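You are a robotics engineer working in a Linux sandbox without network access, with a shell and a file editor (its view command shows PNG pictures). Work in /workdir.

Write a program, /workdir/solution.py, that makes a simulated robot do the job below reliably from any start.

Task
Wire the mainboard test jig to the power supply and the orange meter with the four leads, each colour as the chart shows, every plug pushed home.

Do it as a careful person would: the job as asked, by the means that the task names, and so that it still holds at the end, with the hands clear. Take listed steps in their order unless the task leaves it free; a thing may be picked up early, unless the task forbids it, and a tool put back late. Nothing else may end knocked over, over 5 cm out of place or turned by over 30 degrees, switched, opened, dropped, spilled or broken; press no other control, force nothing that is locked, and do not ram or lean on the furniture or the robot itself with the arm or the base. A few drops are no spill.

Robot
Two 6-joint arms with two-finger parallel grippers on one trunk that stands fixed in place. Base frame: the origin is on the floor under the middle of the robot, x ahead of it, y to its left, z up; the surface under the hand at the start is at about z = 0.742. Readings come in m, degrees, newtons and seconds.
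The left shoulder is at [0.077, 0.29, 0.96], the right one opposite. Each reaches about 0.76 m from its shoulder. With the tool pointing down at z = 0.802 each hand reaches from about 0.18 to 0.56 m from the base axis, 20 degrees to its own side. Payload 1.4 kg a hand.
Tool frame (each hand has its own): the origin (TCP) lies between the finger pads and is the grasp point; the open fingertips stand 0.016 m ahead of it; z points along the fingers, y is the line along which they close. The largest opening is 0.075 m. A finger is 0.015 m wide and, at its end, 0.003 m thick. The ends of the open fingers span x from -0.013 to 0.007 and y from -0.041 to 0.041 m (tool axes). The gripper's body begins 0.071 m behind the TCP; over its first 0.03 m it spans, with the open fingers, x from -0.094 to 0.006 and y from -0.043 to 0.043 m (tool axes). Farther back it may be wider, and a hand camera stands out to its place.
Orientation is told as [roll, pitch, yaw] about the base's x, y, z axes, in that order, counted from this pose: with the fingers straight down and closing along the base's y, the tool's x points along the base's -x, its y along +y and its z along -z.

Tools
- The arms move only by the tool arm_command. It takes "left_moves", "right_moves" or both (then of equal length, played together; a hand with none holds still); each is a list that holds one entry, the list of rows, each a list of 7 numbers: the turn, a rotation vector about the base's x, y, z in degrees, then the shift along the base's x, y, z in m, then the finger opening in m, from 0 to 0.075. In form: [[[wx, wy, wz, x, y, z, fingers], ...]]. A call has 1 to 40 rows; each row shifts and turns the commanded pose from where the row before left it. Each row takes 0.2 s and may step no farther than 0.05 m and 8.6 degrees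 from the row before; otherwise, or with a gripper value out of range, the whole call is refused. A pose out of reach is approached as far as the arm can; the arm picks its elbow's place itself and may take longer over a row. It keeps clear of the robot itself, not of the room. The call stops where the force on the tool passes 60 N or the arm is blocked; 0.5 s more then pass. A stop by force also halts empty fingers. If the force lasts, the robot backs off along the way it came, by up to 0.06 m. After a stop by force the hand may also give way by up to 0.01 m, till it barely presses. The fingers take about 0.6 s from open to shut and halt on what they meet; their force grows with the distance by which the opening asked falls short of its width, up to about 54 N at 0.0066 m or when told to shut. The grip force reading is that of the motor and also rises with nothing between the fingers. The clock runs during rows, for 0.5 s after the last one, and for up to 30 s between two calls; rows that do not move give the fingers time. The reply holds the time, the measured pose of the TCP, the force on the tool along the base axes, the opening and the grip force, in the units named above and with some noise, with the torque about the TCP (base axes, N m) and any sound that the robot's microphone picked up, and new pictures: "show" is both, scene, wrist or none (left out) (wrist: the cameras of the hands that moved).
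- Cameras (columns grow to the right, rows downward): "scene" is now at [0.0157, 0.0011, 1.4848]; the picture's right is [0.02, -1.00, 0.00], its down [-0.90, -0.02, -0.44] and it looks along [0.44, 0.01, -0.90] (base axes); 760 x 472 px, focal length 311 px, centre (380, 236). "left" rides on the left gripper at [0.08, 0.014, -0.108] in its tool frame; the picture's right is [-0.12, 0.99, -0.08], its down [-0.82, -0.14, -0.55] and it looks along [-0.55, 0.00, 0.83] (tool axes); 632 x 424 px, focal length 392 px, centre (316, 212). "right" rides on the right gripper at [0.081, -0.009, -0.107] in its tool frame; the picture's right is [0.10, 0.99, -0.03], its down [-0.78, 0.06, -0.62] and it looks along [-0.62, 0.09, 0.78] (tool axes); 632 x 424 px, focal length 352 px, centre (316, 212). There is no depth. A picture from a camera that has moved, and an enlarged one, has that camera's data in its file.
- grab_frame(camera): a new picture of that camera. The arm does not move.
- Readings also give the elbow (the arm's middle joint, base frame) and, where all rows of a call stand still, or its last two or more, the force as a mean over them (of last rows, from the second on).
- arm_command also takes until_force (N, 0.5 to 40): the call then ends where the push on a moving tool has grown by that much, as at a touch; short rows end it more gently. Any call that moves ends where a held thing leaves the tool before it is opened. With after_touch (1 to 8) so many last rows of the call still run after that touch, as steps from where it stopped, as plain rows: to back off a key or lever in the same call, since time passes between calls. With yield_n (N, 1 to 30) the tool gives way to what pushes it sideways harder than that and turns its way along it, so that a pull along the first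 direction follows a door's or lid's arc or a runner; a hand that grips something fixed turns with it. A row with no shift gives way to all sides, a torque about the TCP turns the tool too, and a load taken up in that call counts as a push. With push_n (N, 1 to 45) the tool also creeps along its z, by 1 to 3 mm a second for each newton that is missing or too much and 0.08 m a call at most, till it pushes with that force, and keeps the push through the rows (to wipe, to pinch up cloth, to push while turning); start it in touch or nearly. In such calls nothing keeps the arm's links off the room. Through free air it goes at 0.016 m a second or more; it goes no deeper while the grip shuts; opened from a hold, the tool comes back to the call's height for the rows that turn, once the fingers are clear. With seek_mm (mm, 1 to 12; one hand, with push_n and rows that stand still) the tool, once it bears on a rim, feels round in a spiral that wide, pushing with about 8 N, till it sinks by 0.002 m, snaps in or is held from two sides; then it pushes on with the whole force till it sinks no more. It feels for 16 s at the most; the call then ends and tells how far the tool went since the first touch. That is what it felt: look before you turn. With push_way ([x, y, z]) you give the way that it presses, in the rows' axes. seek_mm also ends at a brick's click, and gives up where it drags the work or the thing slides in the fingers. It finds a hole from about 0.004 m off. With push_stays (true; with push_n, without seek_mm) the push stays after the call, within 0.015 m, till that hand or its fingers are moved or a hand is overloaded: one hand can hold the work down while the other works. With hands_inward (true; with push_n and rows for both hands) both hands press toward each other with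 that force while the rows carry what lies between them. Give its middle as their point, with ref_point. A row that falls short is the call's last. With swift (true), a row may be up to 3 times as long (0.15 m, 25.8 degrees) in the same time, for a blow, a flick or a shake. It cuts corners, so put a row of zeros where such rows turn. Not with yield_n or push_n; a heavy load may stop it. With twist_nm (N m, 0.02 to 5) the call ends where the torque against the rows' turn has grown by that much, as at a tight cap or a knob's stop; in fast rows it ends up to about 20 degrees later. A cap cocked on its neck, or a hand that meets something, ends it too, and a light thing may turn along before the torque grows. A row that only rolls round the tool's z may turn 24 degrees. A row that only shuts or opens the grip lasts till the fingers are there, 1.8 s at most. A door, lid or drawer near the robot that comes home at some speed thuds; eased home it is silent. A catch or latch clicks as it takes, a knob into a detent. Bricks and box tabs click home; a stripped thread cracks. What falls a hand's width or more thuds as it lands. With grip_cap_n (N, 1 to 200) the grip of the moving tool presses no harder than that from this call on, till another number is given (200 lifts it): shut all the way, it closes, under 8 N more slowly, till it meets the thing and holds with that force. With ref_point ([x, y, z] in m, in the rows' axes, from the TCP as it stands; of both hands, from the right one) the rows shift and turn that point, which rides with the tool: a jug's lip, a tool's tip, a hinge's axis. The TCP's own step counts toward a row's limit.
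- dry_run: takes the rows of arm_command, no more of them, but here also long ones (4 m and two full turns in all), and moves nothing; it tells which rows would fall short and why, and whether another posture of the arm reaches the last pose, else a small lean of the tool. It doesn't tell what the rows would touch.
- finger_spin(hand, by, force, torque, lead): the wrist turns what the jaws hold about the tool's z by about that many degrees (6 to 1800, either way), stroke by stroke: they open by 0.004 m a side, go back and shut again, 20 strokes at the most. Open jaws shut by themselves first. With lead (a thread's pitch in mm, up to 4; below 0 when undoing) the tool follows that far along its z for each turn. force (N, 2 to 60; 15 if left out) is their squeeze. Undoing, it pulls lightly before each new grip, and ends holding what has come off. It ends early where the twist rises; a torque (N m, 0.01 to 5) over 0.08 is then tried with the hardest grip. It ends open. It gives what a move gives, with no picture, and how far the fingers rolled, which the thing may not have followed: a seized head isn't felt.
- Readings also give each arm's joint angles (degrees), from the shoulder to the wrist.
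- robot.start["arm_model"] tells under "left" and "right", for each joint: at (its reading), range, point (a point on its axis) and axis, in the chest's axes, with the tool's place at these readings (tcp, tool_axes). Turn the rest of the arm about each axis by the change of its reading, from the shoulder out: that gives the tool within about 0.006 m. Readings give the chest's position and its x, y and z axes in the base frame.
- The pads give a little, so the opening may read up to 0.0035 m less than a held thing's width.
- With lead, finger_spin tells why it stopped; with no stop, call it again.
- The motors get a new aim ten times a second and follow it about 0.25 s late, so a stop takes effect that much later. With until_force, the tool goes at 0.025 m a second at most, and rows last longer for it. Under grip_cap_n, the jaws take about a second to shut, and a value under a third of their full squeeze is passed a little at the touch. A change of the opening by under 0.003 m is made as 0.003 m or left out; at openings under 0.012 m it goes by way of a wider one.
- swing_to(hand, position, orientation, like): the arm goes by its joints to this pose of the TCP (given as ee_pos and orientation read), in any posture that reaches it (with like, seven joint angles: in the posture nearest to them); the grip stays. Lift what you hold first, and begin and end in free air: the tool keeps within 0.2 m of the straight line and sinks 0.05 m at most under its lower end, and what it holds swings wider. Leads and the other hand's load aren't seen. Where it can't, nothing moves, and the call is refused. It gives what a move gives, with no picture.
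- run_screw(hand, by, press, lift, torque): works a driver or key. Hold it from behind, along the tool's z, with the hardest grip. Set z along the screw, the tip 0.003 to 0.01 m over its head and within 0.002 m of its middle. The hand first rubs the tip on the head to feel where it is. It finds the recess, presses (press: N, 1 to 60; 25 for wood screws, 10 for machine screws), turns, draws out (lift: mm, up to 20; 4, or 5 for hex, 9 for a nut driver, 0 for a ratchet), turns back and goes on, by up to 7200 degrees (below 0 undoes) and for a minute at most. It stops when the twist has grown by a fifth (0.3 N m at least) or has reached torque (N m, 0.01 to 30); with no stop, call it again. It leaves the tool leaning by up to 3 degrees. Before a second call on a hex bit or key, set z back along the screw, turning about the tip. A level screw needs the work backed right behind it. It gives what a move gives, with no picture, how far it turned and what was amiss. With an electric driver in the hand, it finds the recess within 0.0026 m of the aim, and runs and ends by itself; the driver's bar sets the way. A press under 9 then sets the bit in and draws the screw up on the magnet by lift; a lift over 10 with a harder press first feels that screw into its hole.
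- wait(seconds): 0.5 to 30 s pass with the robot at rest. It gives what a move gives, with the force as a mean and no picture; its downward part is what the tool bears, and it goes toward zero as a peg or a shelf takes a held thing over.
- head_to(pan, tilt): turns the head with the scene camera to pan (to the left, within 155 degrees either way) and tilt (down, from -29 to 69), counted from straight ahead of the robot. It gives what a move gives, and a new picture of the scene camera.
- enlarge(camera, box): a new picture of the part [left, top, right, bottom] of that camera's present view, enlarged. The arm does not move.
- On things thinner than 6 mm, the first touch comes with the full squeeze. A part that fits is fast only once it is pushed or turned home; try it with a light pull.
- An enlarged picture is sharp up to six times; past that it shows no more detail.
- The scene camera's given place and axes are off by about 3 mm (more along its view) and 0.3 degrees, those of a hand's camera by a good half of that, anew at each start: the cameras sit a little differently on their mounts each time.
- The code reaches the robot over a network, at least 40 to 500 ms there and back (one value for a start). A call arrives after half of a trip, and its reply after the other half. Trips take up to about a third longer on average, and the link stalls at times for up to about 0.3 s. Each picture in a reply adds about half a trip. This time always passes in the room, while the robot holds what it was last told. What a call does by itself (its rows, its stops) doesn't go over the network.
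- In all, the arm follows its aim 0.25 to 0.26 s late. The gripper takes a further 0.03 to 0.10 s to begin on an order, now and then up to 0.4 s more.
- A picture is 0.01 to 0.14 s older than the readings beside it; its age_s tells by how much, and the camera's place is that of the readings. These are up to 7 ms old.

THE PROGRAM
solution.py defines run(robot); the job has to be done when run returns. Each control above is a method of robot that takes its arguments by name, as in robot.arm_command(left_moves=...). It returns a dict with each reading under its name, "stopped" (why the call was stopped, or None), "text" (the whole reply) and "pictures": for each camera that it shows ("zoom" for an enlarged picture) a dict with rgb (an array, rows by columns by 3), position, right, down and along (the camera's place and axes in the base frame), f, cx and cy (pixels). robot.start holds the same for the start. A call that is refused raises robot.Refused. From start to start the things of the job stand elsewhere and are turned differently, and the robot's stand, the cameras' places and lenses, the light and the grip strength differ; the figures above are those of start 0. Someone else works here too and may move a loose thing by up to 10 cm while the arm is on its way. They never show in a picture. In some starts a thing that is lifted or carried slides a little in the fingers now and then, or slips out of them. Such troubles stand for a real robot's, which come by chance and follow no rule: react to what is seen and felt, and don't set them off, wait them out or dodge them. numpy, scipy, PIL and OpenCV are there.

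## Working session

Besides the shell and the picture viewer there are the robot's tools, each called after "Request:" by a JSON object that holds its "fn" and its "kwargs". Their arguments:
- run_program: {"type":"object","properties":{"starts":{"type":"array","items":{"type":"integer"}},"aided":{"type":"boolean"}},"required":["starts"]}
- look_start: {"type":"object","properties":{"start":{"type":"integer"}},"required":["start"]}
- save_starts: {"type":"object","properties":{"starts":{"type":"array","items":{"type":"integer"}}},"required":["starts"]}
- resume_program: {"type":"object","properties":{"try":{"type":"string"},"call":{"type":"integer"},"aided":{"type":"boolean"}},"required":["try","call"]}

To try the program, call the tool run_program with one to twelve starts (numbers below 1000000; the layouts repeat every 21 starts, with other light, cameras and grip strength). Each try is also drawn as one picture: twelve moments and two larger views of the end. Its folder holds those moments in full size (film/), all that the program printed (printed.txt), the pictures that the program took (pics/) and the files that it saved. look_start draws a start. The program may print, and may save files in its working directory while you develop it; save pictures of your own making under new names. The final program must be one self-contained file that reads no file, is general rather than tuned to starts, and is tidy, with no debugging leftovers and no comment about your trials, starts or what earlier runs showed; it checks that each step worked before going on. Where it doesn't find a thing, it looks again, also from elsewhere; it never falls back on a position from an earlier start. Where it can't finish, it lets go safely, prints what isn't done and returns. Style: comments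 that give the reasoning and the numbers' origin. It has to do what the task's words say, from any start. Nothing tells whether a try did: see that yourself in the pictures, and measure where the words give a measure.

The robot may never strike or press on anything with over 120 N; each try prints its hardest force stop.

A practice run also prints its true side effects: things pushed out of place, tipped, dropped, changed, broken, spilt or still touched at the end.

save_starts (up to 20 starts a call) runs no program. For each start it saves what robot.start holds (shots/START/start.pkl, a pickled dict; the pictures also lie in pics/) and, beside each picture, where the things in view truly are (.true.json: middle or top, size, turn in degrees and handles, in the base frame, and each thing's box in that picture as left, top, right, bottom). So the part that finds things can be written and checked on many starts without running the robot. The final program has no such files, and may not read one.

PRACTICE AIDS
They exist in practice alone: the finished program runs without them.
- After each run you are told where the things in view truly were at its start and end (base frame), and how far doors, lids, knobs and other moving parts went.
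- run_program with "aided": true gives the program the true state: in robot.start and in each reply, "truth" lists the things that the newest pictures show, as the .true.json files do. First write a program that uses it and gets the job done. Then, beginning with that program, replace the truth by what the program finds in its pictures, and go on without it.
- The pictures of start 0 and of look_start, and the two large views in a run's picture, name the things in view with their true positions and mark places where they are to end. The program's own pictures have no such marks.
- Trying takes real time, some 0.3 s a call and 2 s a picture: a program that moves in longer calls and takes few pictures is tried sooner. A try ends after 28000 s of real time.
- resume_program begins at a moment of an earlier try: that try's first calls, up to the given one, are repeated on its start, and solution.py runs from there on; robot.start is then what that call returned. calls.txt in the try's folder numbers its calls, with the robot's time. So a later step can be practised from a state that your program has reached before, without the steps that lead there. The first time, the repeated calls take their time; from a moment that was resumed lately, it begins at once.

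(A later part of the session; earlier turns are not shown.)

```bash
cd /workdir && cat src/a_geom.py src/b_kin.py src/c_arm.py
```

```text
"""Wire the test jig to the power supply and the meter with four banana leads.

Lengths are in metres, forces in newtons and angles in radians unless a name says otherwise.
"""
import itertools
from collections import Counter, namedtuple

import cv2
import numpy as np
from scipy import ndimage, sparse
from scipy.optimize import least_squares, minimize
from scipy.sparse.csgraph import dijkstra
from scipy.spatial.transform import Rotation

DEG = np.pi / 180
MM = 0.001
UP = np.array([0.0, 0.0, 1.0])


class Failed(Exception):
    """A step did not work; the message says which."""


# ---------------------------------------------------------------- geometry

def norm(v):
    return np.linalg.norm(v, axis=-1)


def unit(v):
    return np.asarray(v, float) / norm(v)[..., None]


def heading(azimuth):
    return np.stack([np.cos(azimuth), np.sin(azimuth), 0 * azimuth], -1)


def azimuth_of(v):
    return np.arctan2(v[..., 1], v[..., 0])


def wrapped(angle):
    return (angle + np.pi) % (2 * np.pi) - np.pi


def turn(axis, angle=1.0):
    """Rotation matrices about one axis; `angle` may be an array."""
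    vectors = np.multiply.outer(angle, np.asarray(axis, float))
    return Rotation.from_rotvec(vectors.reshape(-1, 3)).as_matrix().reshape(vectors.shape + (3,))


def rotation_vector(matrix):
    return Rotation.from_matrix(matrix).as_rotvec()


def apply(matrix, v):
    return np.einsum('...ij,...j->...i', matrix, v)


def grid(*ranges):
    """Every combination of the given values, as one flat array for each range."""
    return [values.ravel() for values in np.meshgrid(*ranges, indexing='ij')]


class Frame:
    """An origin and three axes (the columns of `axes`)."""

    def __init__(self, origin, axes):
        self.origin, self.axes = np.asarray(origin, float), np.asarray(axes, float)

    @classmethod
    def level(cls, origin, azimuth):
        return cls(origin, turn(UP, azimuth))

    def world(self, local):
        return self.origin + np.asarray(local) @ self.axes.T

    def local(self, world):
        return (np.asarray(world) - self.origin) @ self.axes

    def moved(self, shift):
        return Frame(self.origin + shift, self.axes)

    def inverse(self):
        return Frame(self.local(np.zeros(3)), self.axes.T)

    def __matmul__(self, inner):
        return Frame(self.world(inner.origin), self.axes @ inner.axes)


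class Box:
    """The space between two corners in a frame."""

    def __init__(self, frame, low, high):
        self.frame, self.low, self.high = frame, np.asarray(low, float), np.asarray(high, float)

    def distance(self, points):
        beyond = np.abs(self.frame.local(points) - (self.low + self.high) / 2) - (self.high - self.low) / 2
        return norm(np.maximum(beyond, 0)) + np.minimum(beyond.max(-1), 0)

    def corners(self):
        return self.frame.world(list(itertools.product(*zip(self.low, self.high))))


class Patch:
    """A pixel grid on a frame's x-y plane: columns run along x, rows against y."""

    def __init__(self, frame, x_range, y_range, pitch):
        self.frame, self.pitch = frame, pitch
        self.corner = np.array([x_range[0], y_range[1]])
        self.shape = (int(np.ptp(y_range) / pitch) + 1, int(np.ptp(x_range) / pitch) + 1)

    def world(self, pixels):
        flat = self.corner + np.asarray(pixels) * [self.pitch, -self.pitch]
        return self.frame.origin + flat @ self.frame.axes[:, :2].T

    def pixel(self, points):
        return (self.frame.local(points)[..., :2] - self.corner) / [self.pitch, -self.pitch]

    def points(self):
        return self.world(np.stack(np.meshgrid(np.arange(self.shape[1]), np.arange(self.shape[0])), -1))


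def sample(image, pixels, outside=0.0):
    """Values of a one-channel image at (column, row) places."""
    return ndimage.map_coordinates(image, [pixels[..., 1], pixels[..., 0]], order=1, cval=outside)


class View:
    """A picture and the pinhole camera that took it."""

    def __init__(self, picture):
        self.rgb, self.focal = np.asarray(picture['rgb'], np.uint8), picture['f']
        # The camera data count from a pixel's corner, arrays from its middle.
        self.centre = np.array([picture['cx'], picture['cy']]) - 0.5
        self.frame = Frame(picture['position'], np.transpose([picture[k] for k in ('right', 'down', 'along')]))

    def pixel(self, points):
        local = self.frame.local(points)
        return self.centre + self.focal * local[..., :2] / np.maximum(local[..., 2:], 1e-4)

    def ray(self, pixels):
        flat = (np.asarray(pixels) - self.centre) / self.focal
        return unit(flat @ self.frame.axes[:, :2].T + self.frame.axes[:, 2])

    def inset(self, pixels):
        """How far the pixels lie inside the picture's border."""
        return np.minimum(pixels, np.array(self.rgb.shape[1::-1]) - 1 - pixels).min(-1)


def pierce(origin, rays, plane):
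    """Where rays from `origin` meet the x-y plane of the frame `plane`."""
    normal = plane.axes[:, 2]
    return origin + rays * (((plane.origin - origin) @ normal) / (rays @ normal))[..., None]


def rectify(views, patch):
    """The patch seen square on, each pixel from the sharpest view that shows it; black where none does."""
    points = patch.points()
    image, best = np.zeros(patch.shape + (3,), np.uint8), np.zeros(patch.shape)
    for view in views:
        pixels = view.pixel(points).astype(np.float32)
        inset = view.inset(pixels)
        rank = np.where(inset > 2, view.focal + inset, 0)
        better = rank > best
        image[better] = cv2.remap(view.rgb, pixels, None, cv2.INTER_LINEAR)[better]
        best = np.maximum(best, rank)
    return image


# ---------------------------------------------------------------- the arm's kinematics

# What separates the true arm from its readings: the usual size of each part, and by how much it may differ.
ERROR_MEAN, ERROR_SPREAD = np.transpose(
    3 * [(0, 0.01)] + 3 * [(0, 0.05)] +     # the joints' zeros; the wrist's are the robot's stated "2 to 6 degrees"
    3 * [(0, 0.005)] + 2 * [(0, 0.012)] +   # shift and tilt of the arm's foot against the scene camera
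    [(0.001, 0.0005), (0.0005, 0.001), (0.007, 0.003), (0.014, 0.005)] +    # give of joints 2 to 5, in rad per N m
    3 * [(0, 0.002)] +                      # shift of the hand on the wrist
    6 * [(0, 0.012)])                       # drift: a turn and a shift of the tool that are the same in all postures

Chain = namedtuple('Chain', 'joints axes tool tcp')


class Kinematics:
    """A yaw joint, three pitch joints, a wrist yaw and a roll; all angles are 0 with the arm straight up.

    The sizes and limits are taken from the robot's arm model. Every method takes stacks of poses."""

    def __init__(self, start, side):
        model = start['arm_model'][side]
        used = [0, 1, 3, 4, 5, 6]                   # the model's third joint is a rigid placeholder
        chest = Frame(start['chest position'], np.transpose(start['chest axes']))
        points = chest.world(model['point'])[used]
        tool = Frame(chest.world(model['tcp']), chest.axes @ np.transpose(model['tool_axes']))
        self.hand = -np.array([tool.local(points[5])[0], 0, tool.local(points[4])[2]])
        self.foot = np.r_[points[0, :2], points[1, 2]]
        self.shoulder = norm(points[1] - self.foot)
        links = np.diff([*points[1:4], tool.world(-self.hand)], axis=0)
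        self.lengths = norm(links)
        pitches = np.arctan2(links @ unit(points[1] - self.foot), links[:, 2])
        offsets = np.diff(pitches, prepend=0) - np.radians(model['at'])[used][1:4]
        self.limits = np.radians(model['range'])[used]
        self.limits[1:4] += wrapped(offsets)[:, None]
        self.limits[4] -= 90 * DEG                  # the wrist yaw reads 90 degrees when straight
        self.limits[0] = [-100 * DEG, 100 * DEG]    # the work lies in front of the robot
        self.limits[2, 0] = 18 * DEG                # keep off the singular, fully stretched elbow
        self.error = ERROR_MEAN.copy()

    def chain(self, q):
        """The arm as the motors read it."""
        q = np.asarray(q, float)
        out = heading(q[..., 0])
        across = np.cross(UP, out)
        pitches = np.cumsum(q[..., 1:4], -1)
        joints = [self.foot + 0 * out, self.foot + self.shoulder * out]
        for i, length in enumerate(self.lengths):
            pitch = pitches[..., i, None]
            joints.append(joints[-1] + length * (np.sin(pitch) * out + np.cos(pitch) * UP))
        wrist = turn(UP, q[..., 0]) @ turn([0, 1, 0], pitches[..., 2])
        tool = wrist @ turn([1, 0, 0], q[..., 4]) @ turn(UP, q[..., 5])
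        axes = [UP + 0 * out, across, across, across, wrist[..., 0], tool[..., 2]]
        return Chain(np.stack(joints + joints[-1:], -2), np.stack(axes, -2), tool, joints[-1] + tool @ self.hand)

    def angles(self, tool, tcp):
        """Inverse of `chain`. A pose out of reach gives a straight elbow, which is beyond its limit."""
        wrist = tcp - tool @ self.hand - self.foot
        yaw = azimuth_of(wrist)
        out = heading(yaw)
        pitch = np.arctan2((tool[..., 2] * out).sum(-1), tool[..., 2, 2])
        r = (wrist * out).sum(-1) - self.shoulder - self.lengths[2] * np.sin(pitch)
        h = wrist[..., 2] - self.lengths[2] * np.cos(pitch)
        upper, fore = self.lengths[:2]
        elbow = np.arccos(np.clip((r * r + h * h - upper ** 2 - fore ** 2) / (2 * upper * fore), -1, 1))
        lift = np.arctan2(r, h) - np.arctan2(fore * np.sin(elbow), upper + fore * np.cos(elbow))
        rest = np.swapaxes(turn(UP, yaw) @ turn([0, 1, 0], pitch), -1, -2) @ tool
        return np.stack([yaw, lift, elbow, wrapped(pitch - lift - elbow),
                         np.arctan2(-rest[..., 1, 2], rest[..., 2, 2]),
                         np.arctan2(-rest[..., 0, 1], rest[..., 0, 0])], -1)

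    def deviation(self, q, error):
        """True joint angles less the read ones. The masses are rough: the fitted give absorbs their scale."""
        joints, axes, tool, tcp = self.chain(q)
        masses = [(1.2, joints[..., 1:3, :].mean(-2)), (1.0, joints[..., 2:4, :].mean(-2)),
                  (0.45, joints[..., 3:5, :].mean(-2)), (1.1, tcp + tool @ [-0.035, 0, -0.105])]
        motions = np.concatenate([axes, np.cross(axes, tcp[..., None, :] - joints)], -1)
        drift = apply(np.linalg.inv(motions @ np.swapaxes(motions, -1, -2) + 1e-6 * np.eye(6)), motions @ error[18:])
        # Near full stretch the drift would take ever larger angles; the cameras show that it fades at 0.14 rad.
        deviation = error[:6] + drift / np.maximum(np.abs(drift).max(-1, keepdims=True) / 0.14, 1)
        for j in range(1, 5):
            moment = sum(9.8 * mass * np.cross(UP, centre - joints[..., j, :]) for mass, centre in masses[j - 1:])
            deviation[..., j] += error[10 + j] * (moment * axes[..., j, :]).sum(-1)
        return deviation

    def pose(self, q, error=None):
        """The true tool axes and TCP at the read angles q."""
        error = self.error if error is None else error
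        _, _, tool, tcp = self.chain(q + self.deviation(q, error))
        tilt = turn([error[9], error[10], 0])
        return tilt @ tool, self.foot + error[6:9] + (tcp + tool @ error[15:18] - self.foot) @ tilt.T

    def solve(self, tool, tcp):
        """Inverse of `pose`."""
        tilt = turn([self.error[9], self.error[10], 0])
        shape = np.broadcast_shapes(np.shape(tool)[:-2], np.shape(tcp)[:-1])
        q = true = self.angles(np.broadcast_to(tilt.T @ tool, shape + (3, 3)),
                               self.foot + (tcp - tool @ self.error[15:18] - self.foot - self.error[6:9]) @ tilt)
        for _ in range(5):
            q = true - self.deviation(q, self.error)
        return q

    def slack(self, q, spare=0):
        """How far the nearest joint is from its limit, beyond what it should have to spare."""
        return (np.minimum(q - self.limits[:, 0], self.limits[:, 1] - q) - spare).min(-1)


# ---------------------------------------------------------------- moving an arm

class Link:
    """The robot, with its latest readings kept. It counts the plugs that it hears snap in and pop out."""

    def __init__(self, robot):
        self.robot, self.readings, self.snaps, self.pops = robot, robot.start, 0, 0

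    def call(self, control, **arguments):
        try:
            reply = getattr(self.robot, control)(**arguments)
        except self.robot.Refused as refusal:
            raise Failed(f'{control} was refused: {refusal}') from refusal
        if 'left_ee_pos' in reply:
            self.readings = reply
        self.snaps += 'snap' in str(reply.get('heard'))
        self.pops += 'pop' in str(reply.get('heard'))
        return reply

    def enlarge(self, camera, whole, points, focal):
        """The camera's view `whole`, and as many enlarged views of that focal length as it takes to show the points."""
        size = np.array(whole.rgb.shape[1::-1])
        span = np.round(size / np.clip(focal / whole.focal, 1, 6))
        pixels = np.clip(whole.pixel(points).reshape(-1, 2), 0, size)
        counts = np.ceil(np.ptp(pixels, axis=0) / (0.95 * span) + 1e-6)
        views = [whole]
        for index in itertools.product(*map(np.arange, counts)):
            middle = (pixels.min(0) + pixels.max(0)) / 2 + (index - (counts - 1) / 2) * 0.95 * span
            if np.any(np.all(np.abs(pixels - middle) < span / 2, axis=1)):
                corner = np.clip(np.round(middle - span / 2), 0, size - span)
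                reply = self.call('enlarge', camera=camera, box=[int(v) for v in np.r_[corner, corner + span]])
                views.append(View(reply['pictures']['zoom']))
        return views


class Arm(Kinematics):
    """One arm with its gripper and camera."""

    # Folded up above its own shoulder, where it neither hides the bench nor meets a wall.
    PARK = np.array([0, -28, 60, 88, 0, 0]) * DEG
    WIDEST = 0.075
    # N m per rad by which a joint is held back from its aim, from the force readings under a push.
    STIFFNESS = np.array([230, 230, 230, 14, 14, 11])

    def __init__(self, link, side):
        super().__init__(link.robot.start, side)
        self.link, self.side = link, side
        self.aim, self.bias, self.opening = self.q, np.zeros(6), self.WIDEST
        self.mount = self.read_frame().inverse() @ View(link.robot.start['pictures'][side]).frame

    def read(self, name):
        return self.link.readings[f'{self.side}_{name}']

    def read_frame(self):
        axes = Rotation.from_euler('xyz', self.read('orientation'), degrees=True).as_matrix()
        return Frame(self.read('ee_pos'), axes @ np.diag([-1.0, 1.0, -1.0]))

    @property
    def q(self):
        """The joint angles, worked out from the pose reading, which is finer than their own."""
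        frame = self.read_frame()
        return self.angles(frame.axes, frame.origin)

    def frame(self):
        """Where the tool truly is."""
        tool, tcp = self.pose(self.q)
        return Frame(tcp, tool)

    def look(self, points=None, focal=0):
        """The hand camera's view, and enlarged ones of any given points, each with the camera's true place."""
        views = [View(self.link.call('grab_frame', camera=self.side)['pictures'][self.side])]
        camera = views[0].frame = self.frame() @ self.mount
        if points is not None:
            views = self.link.enlarge(self.side, views[0], points, focal)
        for view in views:
            view.frame = camera
        return views

    def rows(self, path):
        """Rows that lead through the joint angles in `path`, kept under the 0.05 m and 8.6 degrees a row may take."""
        rows = []
        for a, b in zip(path[:-1], path[1:]):
            for count in itertools.count(1):
                _, _, tool, tcp = self.chain(np.linspace(a, b, count + 1))
                turns = np.degrees(rotation_vector(tool[1:] @ np.swapaxes(tool[:-1], 1, 2)))
                shifts = np.diff(tcp, axis=0)
                if norm(turns).max() < 7 and norm(shifts).max() < 0.04:
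                    break
            rows += np.c_[turns, shifts, np.full(count, self.opening)].tolist()
        return rows

    def play(self, path):
        """Lead the motors' aim through `path`, and let it stand there for a row."""
        rows = self.rows([self.aim, *path, path[-1]])
        self.aim = path[-1]
        for first in range(0, len(rows), 40):
            reply = self.link.call('arm_command', **{self.side + '_moves': [rows[first:first + 40]]})
            if reply['stopped']:
                # The motors go on pressing, and the force that they read tells where their aim has been left.
                twist = self.chain(self.q).axes @ self.read('wrist_torque') / self.STIFFNESS
                self.aim = self.q + self.bias - self.spring(self.q, self.read('wrist_force'), np.zeros(3)) - twist
                raise Failed(reply['stopped'])
        if 'would meet the other arm' in reply['text']:
            raise Failed('the other arm is in the way')

    def move(self, path):
        """A move through free air. It counts from where the arm is, so that no error builds up in the aim."""
        self.aim = self.q
        self.play(path)
        self.bias = self.aim - self.q
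        if norm(self.chain(self.aim).tcp - self.read('ee_pos')) > 0.08:      # sag and friction explain half of that
            raise Failed(f'the {self.side} arm fell short')

    def reach(self, frame):
        return self.solve(frame.axes, frame.origin)

    def approach(self, frames):
        """Step through poses on a line and learn the bias of the aim that makes up for sag and friction on it."""
        for frame in frames:
            self.press([frame])
            if norm(self.read('wrist_force')) > 30:     # twice what friction makes of the reading
                raise Failed(f'the {self.side} hand met something')
            self.bias = self.bias + 0.7 * (self.reach(frame) - self.q)      # not all of it: part of the miss is chance

    def spring(self, q, force, at):
        """The joints are springs: this far they must be aimed beyond q to press with `force` at the tool's point `at`."""
        joints, axes, tool, tcp = self.chain(q)
        return np.cross(axes, tcp + tool @ at - joints) @ force / self.STIFFNESS

    def press(self, frames, force=np.zeros(3), at=np.zeros(3)):
        """After `approach`, lead the tool through poses while it presses with that force."""
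        self.play([q + self.bias + self.spring(q, force, at) for q in map(self.reach, frames)])

    def grip(self, opening):
        self.opening = opening
        self.play([self.aim])
        return self.read('grip_width')
```

```bash
cd /workdir && cat src/d_see.py src/e_bench.py
```

```text
# ---------------------------------------------------------------- finding things in pictures

# Colours of the leads, as multiples of the grey mat's red, green and blue.
LEAD_COLOURS = {'red': (1.3, 0.38, 0.35), 'black': (0.31, 0.3, 0.3),
                'blue': (0.38, 0.68, 1.35), 'yellow': (1.5, 1.25, 0.24)}

Ring = namedtuple('Ring', 'point score colour')


def disc(diameter):
    return cv2.getStructuringElement(cv2.MORPH_ELLIPSE, (int(diameter) | 1,) * 2)


def opened(mask, diameter):
    return cv2.morphologyEx(np.uint8(mask), cv2.MORPH_OPEN, disc(diameter)) > 0


def grown(mask, diameter):
    return cv2.dilate(np.uint8(mask), disc(diameter)) > 0


def largest_part(mask):
    labels, count = ndimage.label(mask)
    return labels == 1 + np.argmax(np.bincount(labels.ravel())[1:]) if count else mask


def pixels_of(mask):
    return np.argwhere(mask)[:, ::-1]


def peaks(score, least, spacing):
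    """Local maxima of a score image as (column, row), the highest first."""
    score = np.float32(score)
    found = pixels_of((score > least) & (score == cv2.dilate(score, disc(2 * spacing))))
    return found[np.argsort(-score[found[:, 1], found[:, 0]])]


def colour_name(rgb):
    """The nearest printed colour; black, grey and white are all 'plain'."""
    if np.ptp(rgb) < 0.2 * max(rgb) + 28:       # a colour cast makes up to 25 of it, a true colour over 60
        return 'plain'
    hue = cv2.cvtColor(np.float32([[rgb]]), cv2.COLOR_RGB2HSV)[0, 0, 0]
    hues = {'red': 0, 'yellow': 48, 'green': 135, 'blue': 220}
    return min(hues, key=lambda name: abs(wrapped((hue - hues[name]) * DEG)))


def find_rings(views, patch, radius):
    """Sockets and printed rings: places where the colour depends mostly on the distance from the middle."""
    image = np.float32(rectify(views, patch))
    reach = round(1.2 * radius / patch.pitch)
    distance = np.hypot(*np.mgrid[-reach - 1:reach + 2, -reach - 1:reach + 2])
    circles = np.maximum(1 - np.abs(distance - np.arange(reach + 1)[:, None, None]), 0)
    circles /= circles.sum()

    def power(kernel):
        return (cv2.filter2D(image, -1, kernel) ** 2).sum(-1) / kernel.sum()

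    flat = power(circles.sum(0))
    variance = cv2.filter2D((image ** 2).sum(-1), -1, circles.sum(0)) - flat
    score = (sum(power(circle) for circle in circles) - flat) / (variance + 60)     # 60: the cameras' grain
    rings = []
    for pixel in peaks(score, 0.35, reach)[:80]:
        before, after = sample(score, pixel - np.eye(2)), sample(score, pixel + np.eye(2))
        top = score[pixel[1], pixel[0]]
        middle = pixel + (after - before) / (2 * (2 * top - before - after) + 1e-9)     # the parabola's vertex
        band = middle + 0.76 * radius / patch.pitch * heading(np.arange(16) * np.pi / 8)[:, :2]
        rgb = [np.median(sample(image[..., channel], band)) for channel in range(3)]
        rings.append(Ring(patch.world(middle), top, colour_name(rgb)))
    return rings


def find_row(rings, offsets, colours, rightward):
    """The rings, from left to right, that stand in a row with about these offsets and have these colours."""
    points, rows = np.array([ring.point for ring in rings]), []
    for first, last in itertools.permutations(points, 2):
        if (last - first) @ rightward > 0 and abs(norm(last - first) / np.ptp(offsets) - 1) < 0.12:
            expected = first + np.outer((offsets - offsets[0]) / np.ptp(offsets), last - first)
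            misses = norm(expected[:, None] - points)
            row = [rings[i] for i in misses.argmin(1)]
            if misses.min(1).max() < 3 * MM and sorted(ring.colour for ring in row) == sorted(colours):
                rows.append(row)
    return max(rows, key=lambda row: sum(ring.score for ring in row), default=None)


def misfit(image, colour, darkest, brightest):
    """Each pixel's distance from a colour that may be lit more or less brightly."""
    colour = np.float32(colour)
    shade = np.clip((image * colour).sum(-1) / ((colour ** 2).sum(-1) + 1e-6), darkest, brightest)
    return norm(image - shade[..., None] * colour)


def lead_maps(image, mat):
    """For each lead colour, how surely (0 to 1) each pixel has it rather than another's or the background's."""
    small = cv2.medianBlur(cv2.resize(image, None, fx=0.25, fy=0.25, interpolation=cv2.INTER_AREA), 15)
    background = np.float32(cv2.resize(small, image.shape[1::-1]) / mat)
    image = np.float32(cv2.GaussianBlur(image, (0, 0), 0.6) / mat)
    misfits = {name: misfit(image, colour, 0.5, 1.3) for name, colour in LEAD_COLOURS.items()}
    misfits['background'] = np.minimum(misfit(image, background, 0.7, 1.1), misfit(image, (1, 1, 1), 0.75, 2))
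    maps = {}
    for name in LEAD_COLOURS:
        others = np.min([value for other, value in misfits.items() if other != name], axis=0)
        maps[name] = np.clip(0.5 + (others - misfits[name] - 0.04) / (others + misfits[name] + 0.04), 0, 1)
    return maps


def beyond_polygon(places, corners):
    """About how far each place lies outside a convex polygon; negative inside."""
    normals = unit((np.roll(corners, 1, axis=0) - corners)[:, ::-1] * [1, -1])
    normals *= np.where((normals * (corners - corners.mean(0))).sum(1) < 0, -1, 1)[:, None]
    return (places @ normals.T - (corners * normals).sum(1)).max(1)


def outline_weights(places, outside, blur):
    """Weights that take the mean just inside an outline less the mean just outside it."""
    weights = -outside * np.exp(-0.5 * (outside / blur) ** 2)
    weights /= np.where(weights > 0, weights[weights > 0].sum(), -weights[weights < 0].sum())
    return places[np.abs(outside) < 3 * blur], weights[np.abs(outside) < 3 * blur]


def fit_shape(image, patch, shape, points, azimuths):
    """The level pose near the given candidates at which a shape's weighted samples of the image sum highest.

    `shape` gives sample places and weights for an azimuth. Returns the score, the place and the azimuth."""
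    def score(point, azimuth):
        places, weights = shape(azimuth)
        return sample(image, patch.pixel(point[..., None, :] + places @ turn(UP, azimuth)[:, :2].T)) @ weights

    scores = np.array([score(points, azimuth) for azimuth in azimuths])
    a, p = np.unravel_index(scores.argmax(), scores.shape)

    def pose(x):
        return points[p] + [x[0] * MM, x[1] * MM, 0], azimuths[a] + x[2] * 2 * DEG

    best = minimize(lambda x: -score(*pose(x)), np.zeros(3), method='Nelder-Mead',
                    options={'initial_simplex': np.eye(4, 3), 'xatol': 0.05})
    return -best.fun, *pose(best.x)


def trace(toll, start, end=None):
    """The pixels of the cheapest way through an image of tolls, on which a cable costs 1 and all else more.

    Without an end, the way leads to where it has gained the most by following the cable."""
    index = np.arange(toll.size).reshape(toll.shape)
    steps = [(index[:, :-1], index[:, 1:], 1), (index[:-1], index[1:], 1),
             (index[:-1, :-1], index[1:, 1:], 2 ** 0.5), (index[:-1, 1:], index[1:, :-1], 2 ** 0.5)]
    here, there, length = np.hstack([np.reshape(np.broadcast_arrays(*step), (3, -1)) for step in steps])
    here, there = here.astype(int), there.astype(int)
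    graph = sparse.csr_matrix((length * (toll.flat[here] + toll.flat[there]) / 2, (here, there)), (toll.size,) * 2)

    def node(pixel):
        return np.ravel_multi_index(np.int32(pixel[::-1] + 0.5), toll.shape, mode='clip')

    costs, previous = dijkstra(graph, directed=False, indices=node(start), return_predecessors=True)
    if end is None:
        gains = 4 * norm(pixels_of(toll > 0) - start) - costs
        way = [np.where(toll.ravel() < 2, gains, -np.inf).argmax()]
    else:
        way = [node(end)]
    while previous[way[-1]] >= 0:
        way.append(previous[way[-1]])
    return np.transpose(np.unravel_index(way[::-1], toll.shape))[:, ::-1]


# ---------------------------------------------------------------- the bench

# Sizes of the equipment, measured in rectified pictures. They all vary together by a few percent,
# so each is multiplied by the scale that the length of the jig's row of sockets gives.
JIG_SOCKETS, JIG_HEIGHT = np.array([-103, -44, 44, 103]) * MM, 28 * MM
METER_SOCKETS, METER_HEIGHT = np.array([-26, 0, 26]) * MM, 32 * MM
SUPPLY_SOCKETS, SUPPLY_SOCKET_HEIGHT = np.array([-35.1, 0, 35.1]) * MM, 33 * MM
SUPPLY_SIZE, SUPPLY_RIM = np.array([112, 145, 126]) * MM, 2 * MM       # the panel stands out of the blue case by its rim
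SUPPLY_PIVOT = np.array([0, 0.18, 0])       # what the supply turns about when its front is pushed aside
RING_RADIUS = 8.5 * MM
PLUG_WIDTH, PLUG_LENGTH, PIN_LENGTH, SLEEVE_LENGTH = 12 * MM, 29 * MM, 16 * MM, 10 * MM
LEAD_LENGTH = 0.465         # between the middles of its plugs; the one size that does not vary
ARCH_HEIGHT = 0.13          # how high a cable rises from a plug that stands in the jig or the meter

# The sockets from left to right, on the bench as on the chart.
SOCKET_NAMES = ['supply -', 'supply EARTH', 'supply +', 'jig 19 V', 'jig GND', 'jig REF', 'jig TEST',
                'meter A', 'meter COM', 'meter V']

BASE = Frame(np.zeros(3), np.eye(3))
BASE_PLATE = Box(BASE, [-0.1, -0.43, 0.75], [0.16, 0.43, 0.87])      # the robot's, on which both arms stand
MAT = Box(BASE, [-0.41, -0.25, -1], [0.41, -0.03, 1])       # its part in front of the devices, in the bench's frame

Socket = namedtuple('Socket', 'panel colour')       # the panel's origin is the hole, its z points out of it
# A plug that lies on the bench: the middle of its body, the heading of its pin, and how clearly it shows.
Plug = namedtuple('Plug', 'colour middle azimuth score')


class Bench:
    """What the scene camera has found.

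    `frame` lies on the bench top under the middle of the jig's sockets: x runs along them to the
    right, y toward the wall."""

    def __init__(self, link):
        self.link = link
        self.height = 0.742         # good to about 0.01 m; calibrating an arm measures it
        self.sockets, self.plugs = {}, []
        self.misses = []            # the places where a grip has failed
        self.wired, self.snapped = {}, {}       # by socket: its plug's colour, and whether that was heard to go home

    def photograph(self, points, focal=1150, pan=0):
        """Views that show the points; a focal length of 1150 px resolves 0.75 mm on the bench."""
        whole = View(self.link.call('head_to', pan=pan, tilt=58)['pictures']['scene'])
        return self.link.enlarge('scene', whole, points, focal)

    def find_fixtures(self, views):
        """Locate the jig and the meter in its cradle, both of which are screwed down, and the chart behind the jig."""
        ahead = Frame.level([0, 0, self.height + JIG_HEIGHT], -90 * DEG)
        rings = find_rings(views, Patch(ahead, (-0.6, 0.6), (0.2, 0.8), 0.8 * MM), RING_RADIUS)
        jig = find_row(rings, JIG_SOCKETS, ['red', 'plain', 'blue', 'yellow'], ahead.axes[:, 0])
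        meter = find_row(rings, METER_SOCKETS, ['plain', 'plain', 'red'], ahead.axes[:, 0])
        if not (jig and meter):
            raise Failed('the sockets of the jig and the meter were not found')
        self.eye = views[0].frame.origin
        row = jig[-1].point - jig[0].point
        self.scale = norm(row) / np.ptp(JIG_SOCKETS)
        for name, ring in zip(SOCKET_NAMES[3:], jig + meter):
            top = self.height + self.scale * (JIG_HEIGHT if 'jig' in name else METER_HEIGHT)
            point = pierce(self.eye, ring.point - self.eye, Frame.level(top * UP, 0))
            self.sockets[name] = Socket(Frame.level(point, azimuth_of(row)), ring.colour)
        middle = np.mean([self.sockets[name].panel.origin for name in SOCKET_NAMES[3:7]], axis=0)
        self.frame = Frame.level(np.r_[middle[:2], self.height], azimuth_of(row))
        # The chart, 0.42 m wide, leans against the wall by about 7 degrees.
        leaning = Frame(self.frame.world([0, 0.126, 0]), self.frame.axes @ turn([1, 0, 0], 82.5 * DEG))
        self.chart = Patch(leaning, (-0.21, 0.21), (0.05, 0.34), 0.7 * MM)

    def plane(self, height):
        return Frame(self.frame.world(height * UP), self.frame.axes)

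    def read_chart(self, views):
        """The lead colour for each socket that gets one: the colour of the line below its ring on the chart."""
        rings = find_rings(views, self.chart, 9.5 * MM)
        level = np.median([ring.point[2] for ring in rings[:len(SOCKET_NAMES)]] or [0])
        rings = [ring for ring in rings if abs(ring.point[2] - level) < 5 * MM and ring.score > 0.6]
        rings.sort(key=lambda ring: self.frame.local(ring.point)[0])
        unlike = sum(ring.colour != self.sockets[name].colour for ring, name in zip(rings[3:], SOCKET_NAMES[3:]))
        if len(rings) != len(SOCKET_NAMES) or unlike > 1:
            raise Failed("the chart's rings do not match the sockets")
        self.supply_colours = [ring.colour for ring in rings[:3]]
        image = cv2.medianBlur(rectify(views, self.chart), 3)
        image = image * (180 / np.median(image, axis=(0, 1)))       # the paper becomes a neutral light grey
        wiring = {}
        for name, ring in zip(SOCKET_NAMES, rings):
            column, row = np.round(self.chart.pixel(ring.point) + [0, 35 * MM / self.chart.pitch]).astype(int)
            colour = 'black' if image[row, column].max() < 80 else colour_name(image[row, column])
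            if colour in LEAD_COLOURS:
                wiring[name] = colour
        if sorted(wiring.values()) != sorted(2 * list(LEAD_COLOURS)):
            raise Failed('the chart does not show two ends for each lead')
        return wiring

    def find_supply(self, views):
        """Fit the outline of the supply's blue case. `supply` lies under the middle of its front panel, y into the case."""
        width, depth, height = self.scale * SUPPLY_SIZE
        patch = Patch(self.plane(height / 2), (-0.6, 0.05), (-0.28, 0.26), MM)
        image = np.float32(cv2.GaussianBlur(rectify(views, patch), (0, 0), 1) / self.mat)
        # Hue is used because shade changes it little: 0 for the mat, 0.2 for the case, 0.55 for lead and mainboard.
        blueness = (image[..., 2] - image[..., 0]) / (image[..., 2] + image[..., 0] + 0.05)
        blueness[(blueness > 0.36) | (image[..., 0] > 0.8)] = 0
        case = largest_part(opened(blueness > 0.09, 21))
        if not case.any():
            raise Failed('the supply was not found')
        likeness = np.clip(2 * blueness / np.median(blueness[case]) - 0.5, 0, 1)
        corners = Box(BASE, [-width / 2, SUPPLY_RIM - depth / 2, -height / 2],
                      [width / 2, depth / 2 - SUPPLY_RIM, height / 2]).corners()
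        top, walls = [1, 3, 7, 5], [[0, 1, 3, 2], [4, 5, 7, 6], [2, 3, 7, 6]]      # left, right and back

        def shape(azimuth):
            eye = Frame.level(middle, azimuth).local(self.eye)
            outline = pierce(eye, corners - eye, BASE)[:, :2]
            places = np.transpose(grid(*[np.arange(-0.16, 0.16, 0.7 * blur)] * 2))
            outside = beyond_polygon(places, outline[top])
            for wall in walls:
                centre, beyond = corners[wall].mean(0), beyond_polygon(places, outline[wall])
                facing = unit(centre) @ unit(eye - centre)
                # Walls help the rough search only, and not at a grazing angle, where they mirror the room.
                if facing > 0.3 and blur > 5 * MM:
                    outside = np.minimum(outside, beyond)
                elif facing > 0:
                    outside[beyond < 0] = 1
            return outline_weights(places, outside, blur)

        middle = patch.world(pixels_of(case).mean(0))
        azimuths = azimuth_of(self.frame.axes[:, 0]) + np.arange(-100, 101, 5) * DEG
        for blur in (10 * MM, 5 * MM, 3 * MM):
            near = middle + np.transpose(grid(*[np.arange(-6, 7) * blur] * 2, [0]))
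            score, middle, *azimuths = fit_shape(likeness, patch, shape, near, azimuths)
        if score < 0.5:
            raise Failed("the supply's outline was not found")
        self.place_supply(Frame.level(middle, azimuths[0]) @ Frame.level([0, -depth / 2, -height / 2], 0))

    def place_supply(self, frame):
        self.supply = frame
        for name, offset, colour in zip(SOCKET_NAMES, SUPPLY_SOCKETS, self.supply_colours):
            hole = self.supply.world(self.scale * np.array([offset, 0, SUPPLY_SOCKET_HEIGHT]))
            self.sockets[name] = Socket(Frame(hole, self.supply.axes @ turn([1, 0, 0], 90 * DEG)), colour)

    def devices(self):
        """Boxes round the three devices, their knobs and the plugs that are in."""
        meter = Frame(np.r_[self.sockets['meter COM'].panel.origin[:2], self.height], self.frame.axes)
        width, depth, height = SUPPLY_SIZE / MM
        boxes = [(self.frame, [-150, -31, 0], [150, 100, JIG_HEIGHT / MM]),
                 (self.frame, [-110, 30, 0], [115, 104, 42]),                   # the mainboard
                 (self.frame, [-166, 30, 0], [166, 60, 6]),                     # the mounting tabs
                 (meter, [-47, -25, 0], [47, 130, METER_HEIGHT / MM]),
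                 (meter, [-22, 28, 0], [22, 74, 48]),                           # the range dial
                 (meter, [-68, 40, 0], [68, 70, 6]),
                 (self.supply, [-width / 2, 0, 0], [width / 2, depth, height]),
                 (self.supply, [-34, -10, 66], [-18, 0, 81]),                   # the knobs
                 (self.supply, [18, -10, 66], [34, 0, 81])]
        boxes += [(self.sockets[name].panel, [-7, -7, 0], [7, 7, 40]) for name in self.wired]
        return [Box(frame, np.multiply(low, self.scale * MM), np.multiply(high, self.scale * MM))
                for frame, low, high in boxes]

    def open_ground(self, patch, eye):
        """Mask of where the bench top is not hidden from `eye` by a device or the robot's base plate."""
        mask = np.uint8(np.abs(self.frame.local(patch.points())[..., 1] + 0.07) < 0.2)
        for box in self.devices() + [BASE_PLATE]:
            corners = box.corners()
            corners[:, 2] = np.minimum(corners[:, 2], eye[2] - 0.03)
            outline = patch.pixel(pierce(eye, corners - eye, patch.frame))
            cv2.fillConvexPoly(mask, cv2.convexHull(np.int32(np.round(outline))), 0)
        return mask

    def find_plugs(self, colour, likeness, patch, eye):
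        """The plugs that show in one colour's map, the clearest first."""
        half_length, half_width, sleeve = self.scale * np.array([PLUG_LENGTH / 2, PLUG_WIDTH / 2, SLEEVE_LENGTH])
        places = np.transpose(grid(np.linspace(-1, 1, 41) * (half_length + sleeve), np.linspace(-13, 13, 23) * MM))
        thickness = cv2.GaussianBlur(likeness, (0, 0), 5 * MM / patch.pitch)
        plugs = []
        for pixel in peaks(thickness, 0.45, 15 * MM / patch.pitch)[:12]:
            near = patch.world(pixel)

            def shape(azimuth):
                # Seen at a slant, the body's sides widen its outline.
                slant = np.abs(Frame.level(eye, azimuth).local(near)[:2]) / (eye[2] - near[2])
                body = (np.abs(places) - [half_length, half_width] - 0.6 * half_width * slant).max(1)
                tail = np.maximum(places[:, 0], np.abs(places[:, 1]) - half_width / 2)
                return outline_weights(places, np.minimum(body, tail), 2.5 * MM)

            around = near + np.transpose(grid(*[np.arange(-6, 7, 3) * MM] * 2, [0]))
            fits = [fit_shape(likeness, patch, shape, around, np.arange(0, 360, 10) * DEG)]
            fits.append(fit_shape(likeness, patch, shape, around, [fits[0][2] + np.pi]))
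            score, middle, azimuth = max(fits, key=lambda fit: fit[0])
            plugs.append(Plug(colour, middle, azimuth, score))
        return [plug for plug in sorted(plugs, key=lambda plug: -plug.score) if plug.score > 0.6 and
                not any(other.score > plug.score and norm(other.middle - plug.middle) < 10 * MM for other in plugs)]

    def ground(self):
        """The part of the bench where leads may lie, at the height of a lying plug's axis."""
        return Patch(self.plane(self.scale * PLUG_WIDTH / 2), (-0.54, 0.52), (-0.28, 0.14), 0.8 * MM)

    def survey(self, views):
        """Locate everything that is loose."""
        patch = self.ground()
        self.mat = np.median(rectify(views, Patch(self.frame, (-0.3, 0.3), (-0.2, -0.06), 3 * MM)), axis=(0, 1))
        self.find_supply(views)
        self.visible = self.open_ground(patch, self.eye)
        self.maps, self.cables, self.plugs, self.unseen = {}, {}, [], []
        for colour, likeness in lead_maps(rectify(views, patch), self.mat).items():
            self.maps[colour] = self.visible * likeness
            self.cables[colour] = patch.world(pixels_of(opened(likeness > 0.5, 3)))
            plugs = self.find_plugs(colour, self.maps[colour], patch, self.eye)
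            for name in [name for name in self.wired if self.wired[name] == colour]:
                core = self.sockets[name].panel.world(np.transpose(grid([-3, 0, 3], [-3, 0, 3], range(10, 29, 2))) * MM)
                shown = np.mean(sample(likeness, patch.pixel(pierce(self.eye, core - self.eye, patch.frame))) > 0.5)
                # Cables may hide over half of a plug, but one that did not snap has to show clearly that it stands.
                if shown < (0.3 if self.snapped[name] else 0.85):
                    self.unseen.append(name)
                    spare = len(plugs) + len(self.anchors(colour)) > 2
                    if spare or self.link.pops or not self.snapped[name] or self.is_bare(views, name):
                        del self.wired[name]
            self.plugs += plugs[:2 - len(self.anchors(colour))]
        self.plugs += [self.hidden_plug(colour) for colour in self.maps
                       if len(self.anchors(colour)) < 2 and all(plug.colour != colour for plug in self.plugs)]
        self.link.pops = 0

    def is_bare(self, views, name):
        """A bare socket's ring scores over 0.7, what is left of it round a plug 0.63 at most."""
        patch = Patch(self.sockets[name].panel, (-0.02, 0.02), (-0.02, 0.02), 0.8 * MM)
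        return any(ring.score > 0.7 and norm(ring.point - patch.frame.origin) < 8 * MM
                   for ring in find_rings(views, patch, self.scale * RING_RADIUS))

    def anchors(self, colour):
        """Where the lead's cable leaves those of its plugs that are in."""
        return [self.sockets[name].panel.world((PLUG_LENGTH + SLEEVE_LENGTH) * UP)
                for name in self.wired if self.wired[name] == colour]

    def follow(self, colour, start, end=None):
        """Points along a lead. Where its colour is missing, it rather runs under something than over bare ground."""
        patch = self.ground()
        cover = cv2.dilate(np.max([*self.maps.values(), 1.0 - self.visible], axis=0), disc(3))
        toll = 1 + 10 * (1 - cv2.GaussianBlur(self.maps[colour], (0, 0), 1)) ** 2 + 30 * (1 - cover)
        ends = [patch.pixel(pierce(self.eye, point - self.eye, patch.frame))
                for point in (start, end) if point is not None]
        return patch.world(ndimage.gaussian_filter1d(trace(toll, *ends) * 1.0, 6, axis=0, mode='nearest'))

    def hidden_plug(self, colour):
        """A stand-in for a plug that does not show: where its cable is last seen."""
        seen = largest_part(opened(self.maps[colour] > 0.6, 3))
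        if not seen.any():
            raise Failed(f'the {colour} lead was not found')
        course = self.follow(colour, self.follow(colour, self.ground().world(pixels_of(seen)[0]))[-1])
        for anchor in self.anchors(colour):
            course = course if norm(course[0] - anchor) > norm(course[-1] - anchor) else course[::-1]
        return Plug(colour, course[0], azimuth_of(course[0] - course[:30][-1]), 0)

    def course(self, plug):
        """Points along the cable, from this plug on."""
        others = [other.middle for other in self.plugs if other.colour == plug.colour and other is not plug]
        return self.follow(plug.colour, plug.middle, *others, *self.anchors(plug.colour))

    def uncovered(self, plug):
        """The points of the cable's course up to where it first runs under another lead."""
        course = self.course(plug)
        pixels = self.ground().pixel(course)
        covered = np.any([sample(self.maps[other], pixels) > 0.7 for other in self.maps if other != plug.colour], axis=0)
        return course[:1 + np.argmax(np.r_[covered, True])]

    def cable_over(self, name, colour):
        """The place and heading of another lead's cable that a plug of this colour would pinch in the socket, or None."""
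        panel, ring = self.sockets[name]
        for other in sorted(set(LEAD_COLOURS) - {colour, ring, 'black'}):       # the holes themselves are black
            points = pierce(self.eye, self.cables[other] - self.eye, panel.moved(4 * MM * panel.axes[:, 2]))
            gaps = norm(panel.local(points)[:, :2])
            if np.sum(gaps < RING_RADIUS) > 10:         # a plug's corners reach as far as the ring
                near = points[gaps < 15 * MM]
                return near.mean(0), azimuth_of(np.linalg.eigh(np.cov(near.T))[1][:, -1])
        return None

    def slack(self, colour, points):
        """By how much the lead's loose plug could go beyond the points; the bends at its two ends take 0.055 m."""
        return np.min([LEAD_LENGTH - 0.055 - norm(points - anchor) for anchor in self.anchors(colour)] +
                      [np.ones(len(points))], axis=0)

    def crowding(self, colour, middles, azimuths, width):
        """The area (mm2) of cables and plugs where the fingers would land round things of that colour and width."""
        along, across = grid(np.arange(-22, 17, 2) * MM, np.arange(-18, 19, 2) * MM)
        offsets = np.c_[along, across, 0 * along] @ np.swapaxes(turn(UP, azimuths), -1, -2)
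        pixels = self.ground().pixel(middles[..., None, :] + offsets)
        beside = np.abs(across) > width / 2 + 4 * MM
        return 4 * np.any([(sample(likeness, pixels) > 0.6) & (beside | (other != colour))
                           for other, likeness in self.maps.items()], axis=0).sum(-1)

    def free_ground(self, colour, points):
        """How far the points lie from the other leads and from where the mat ends or is hidden."""
        patch = self.ground()
        free = self.visible & (MAT.distance(self.frame.local(patch.points())) < 0)
        for other, likeness in self.maps.items():
            free &= (likeness < 0.6) | (other == colour)
        return sample(ndimage.distance_transform_edt(free), patch.pixel(points)) * patch.pitch
```

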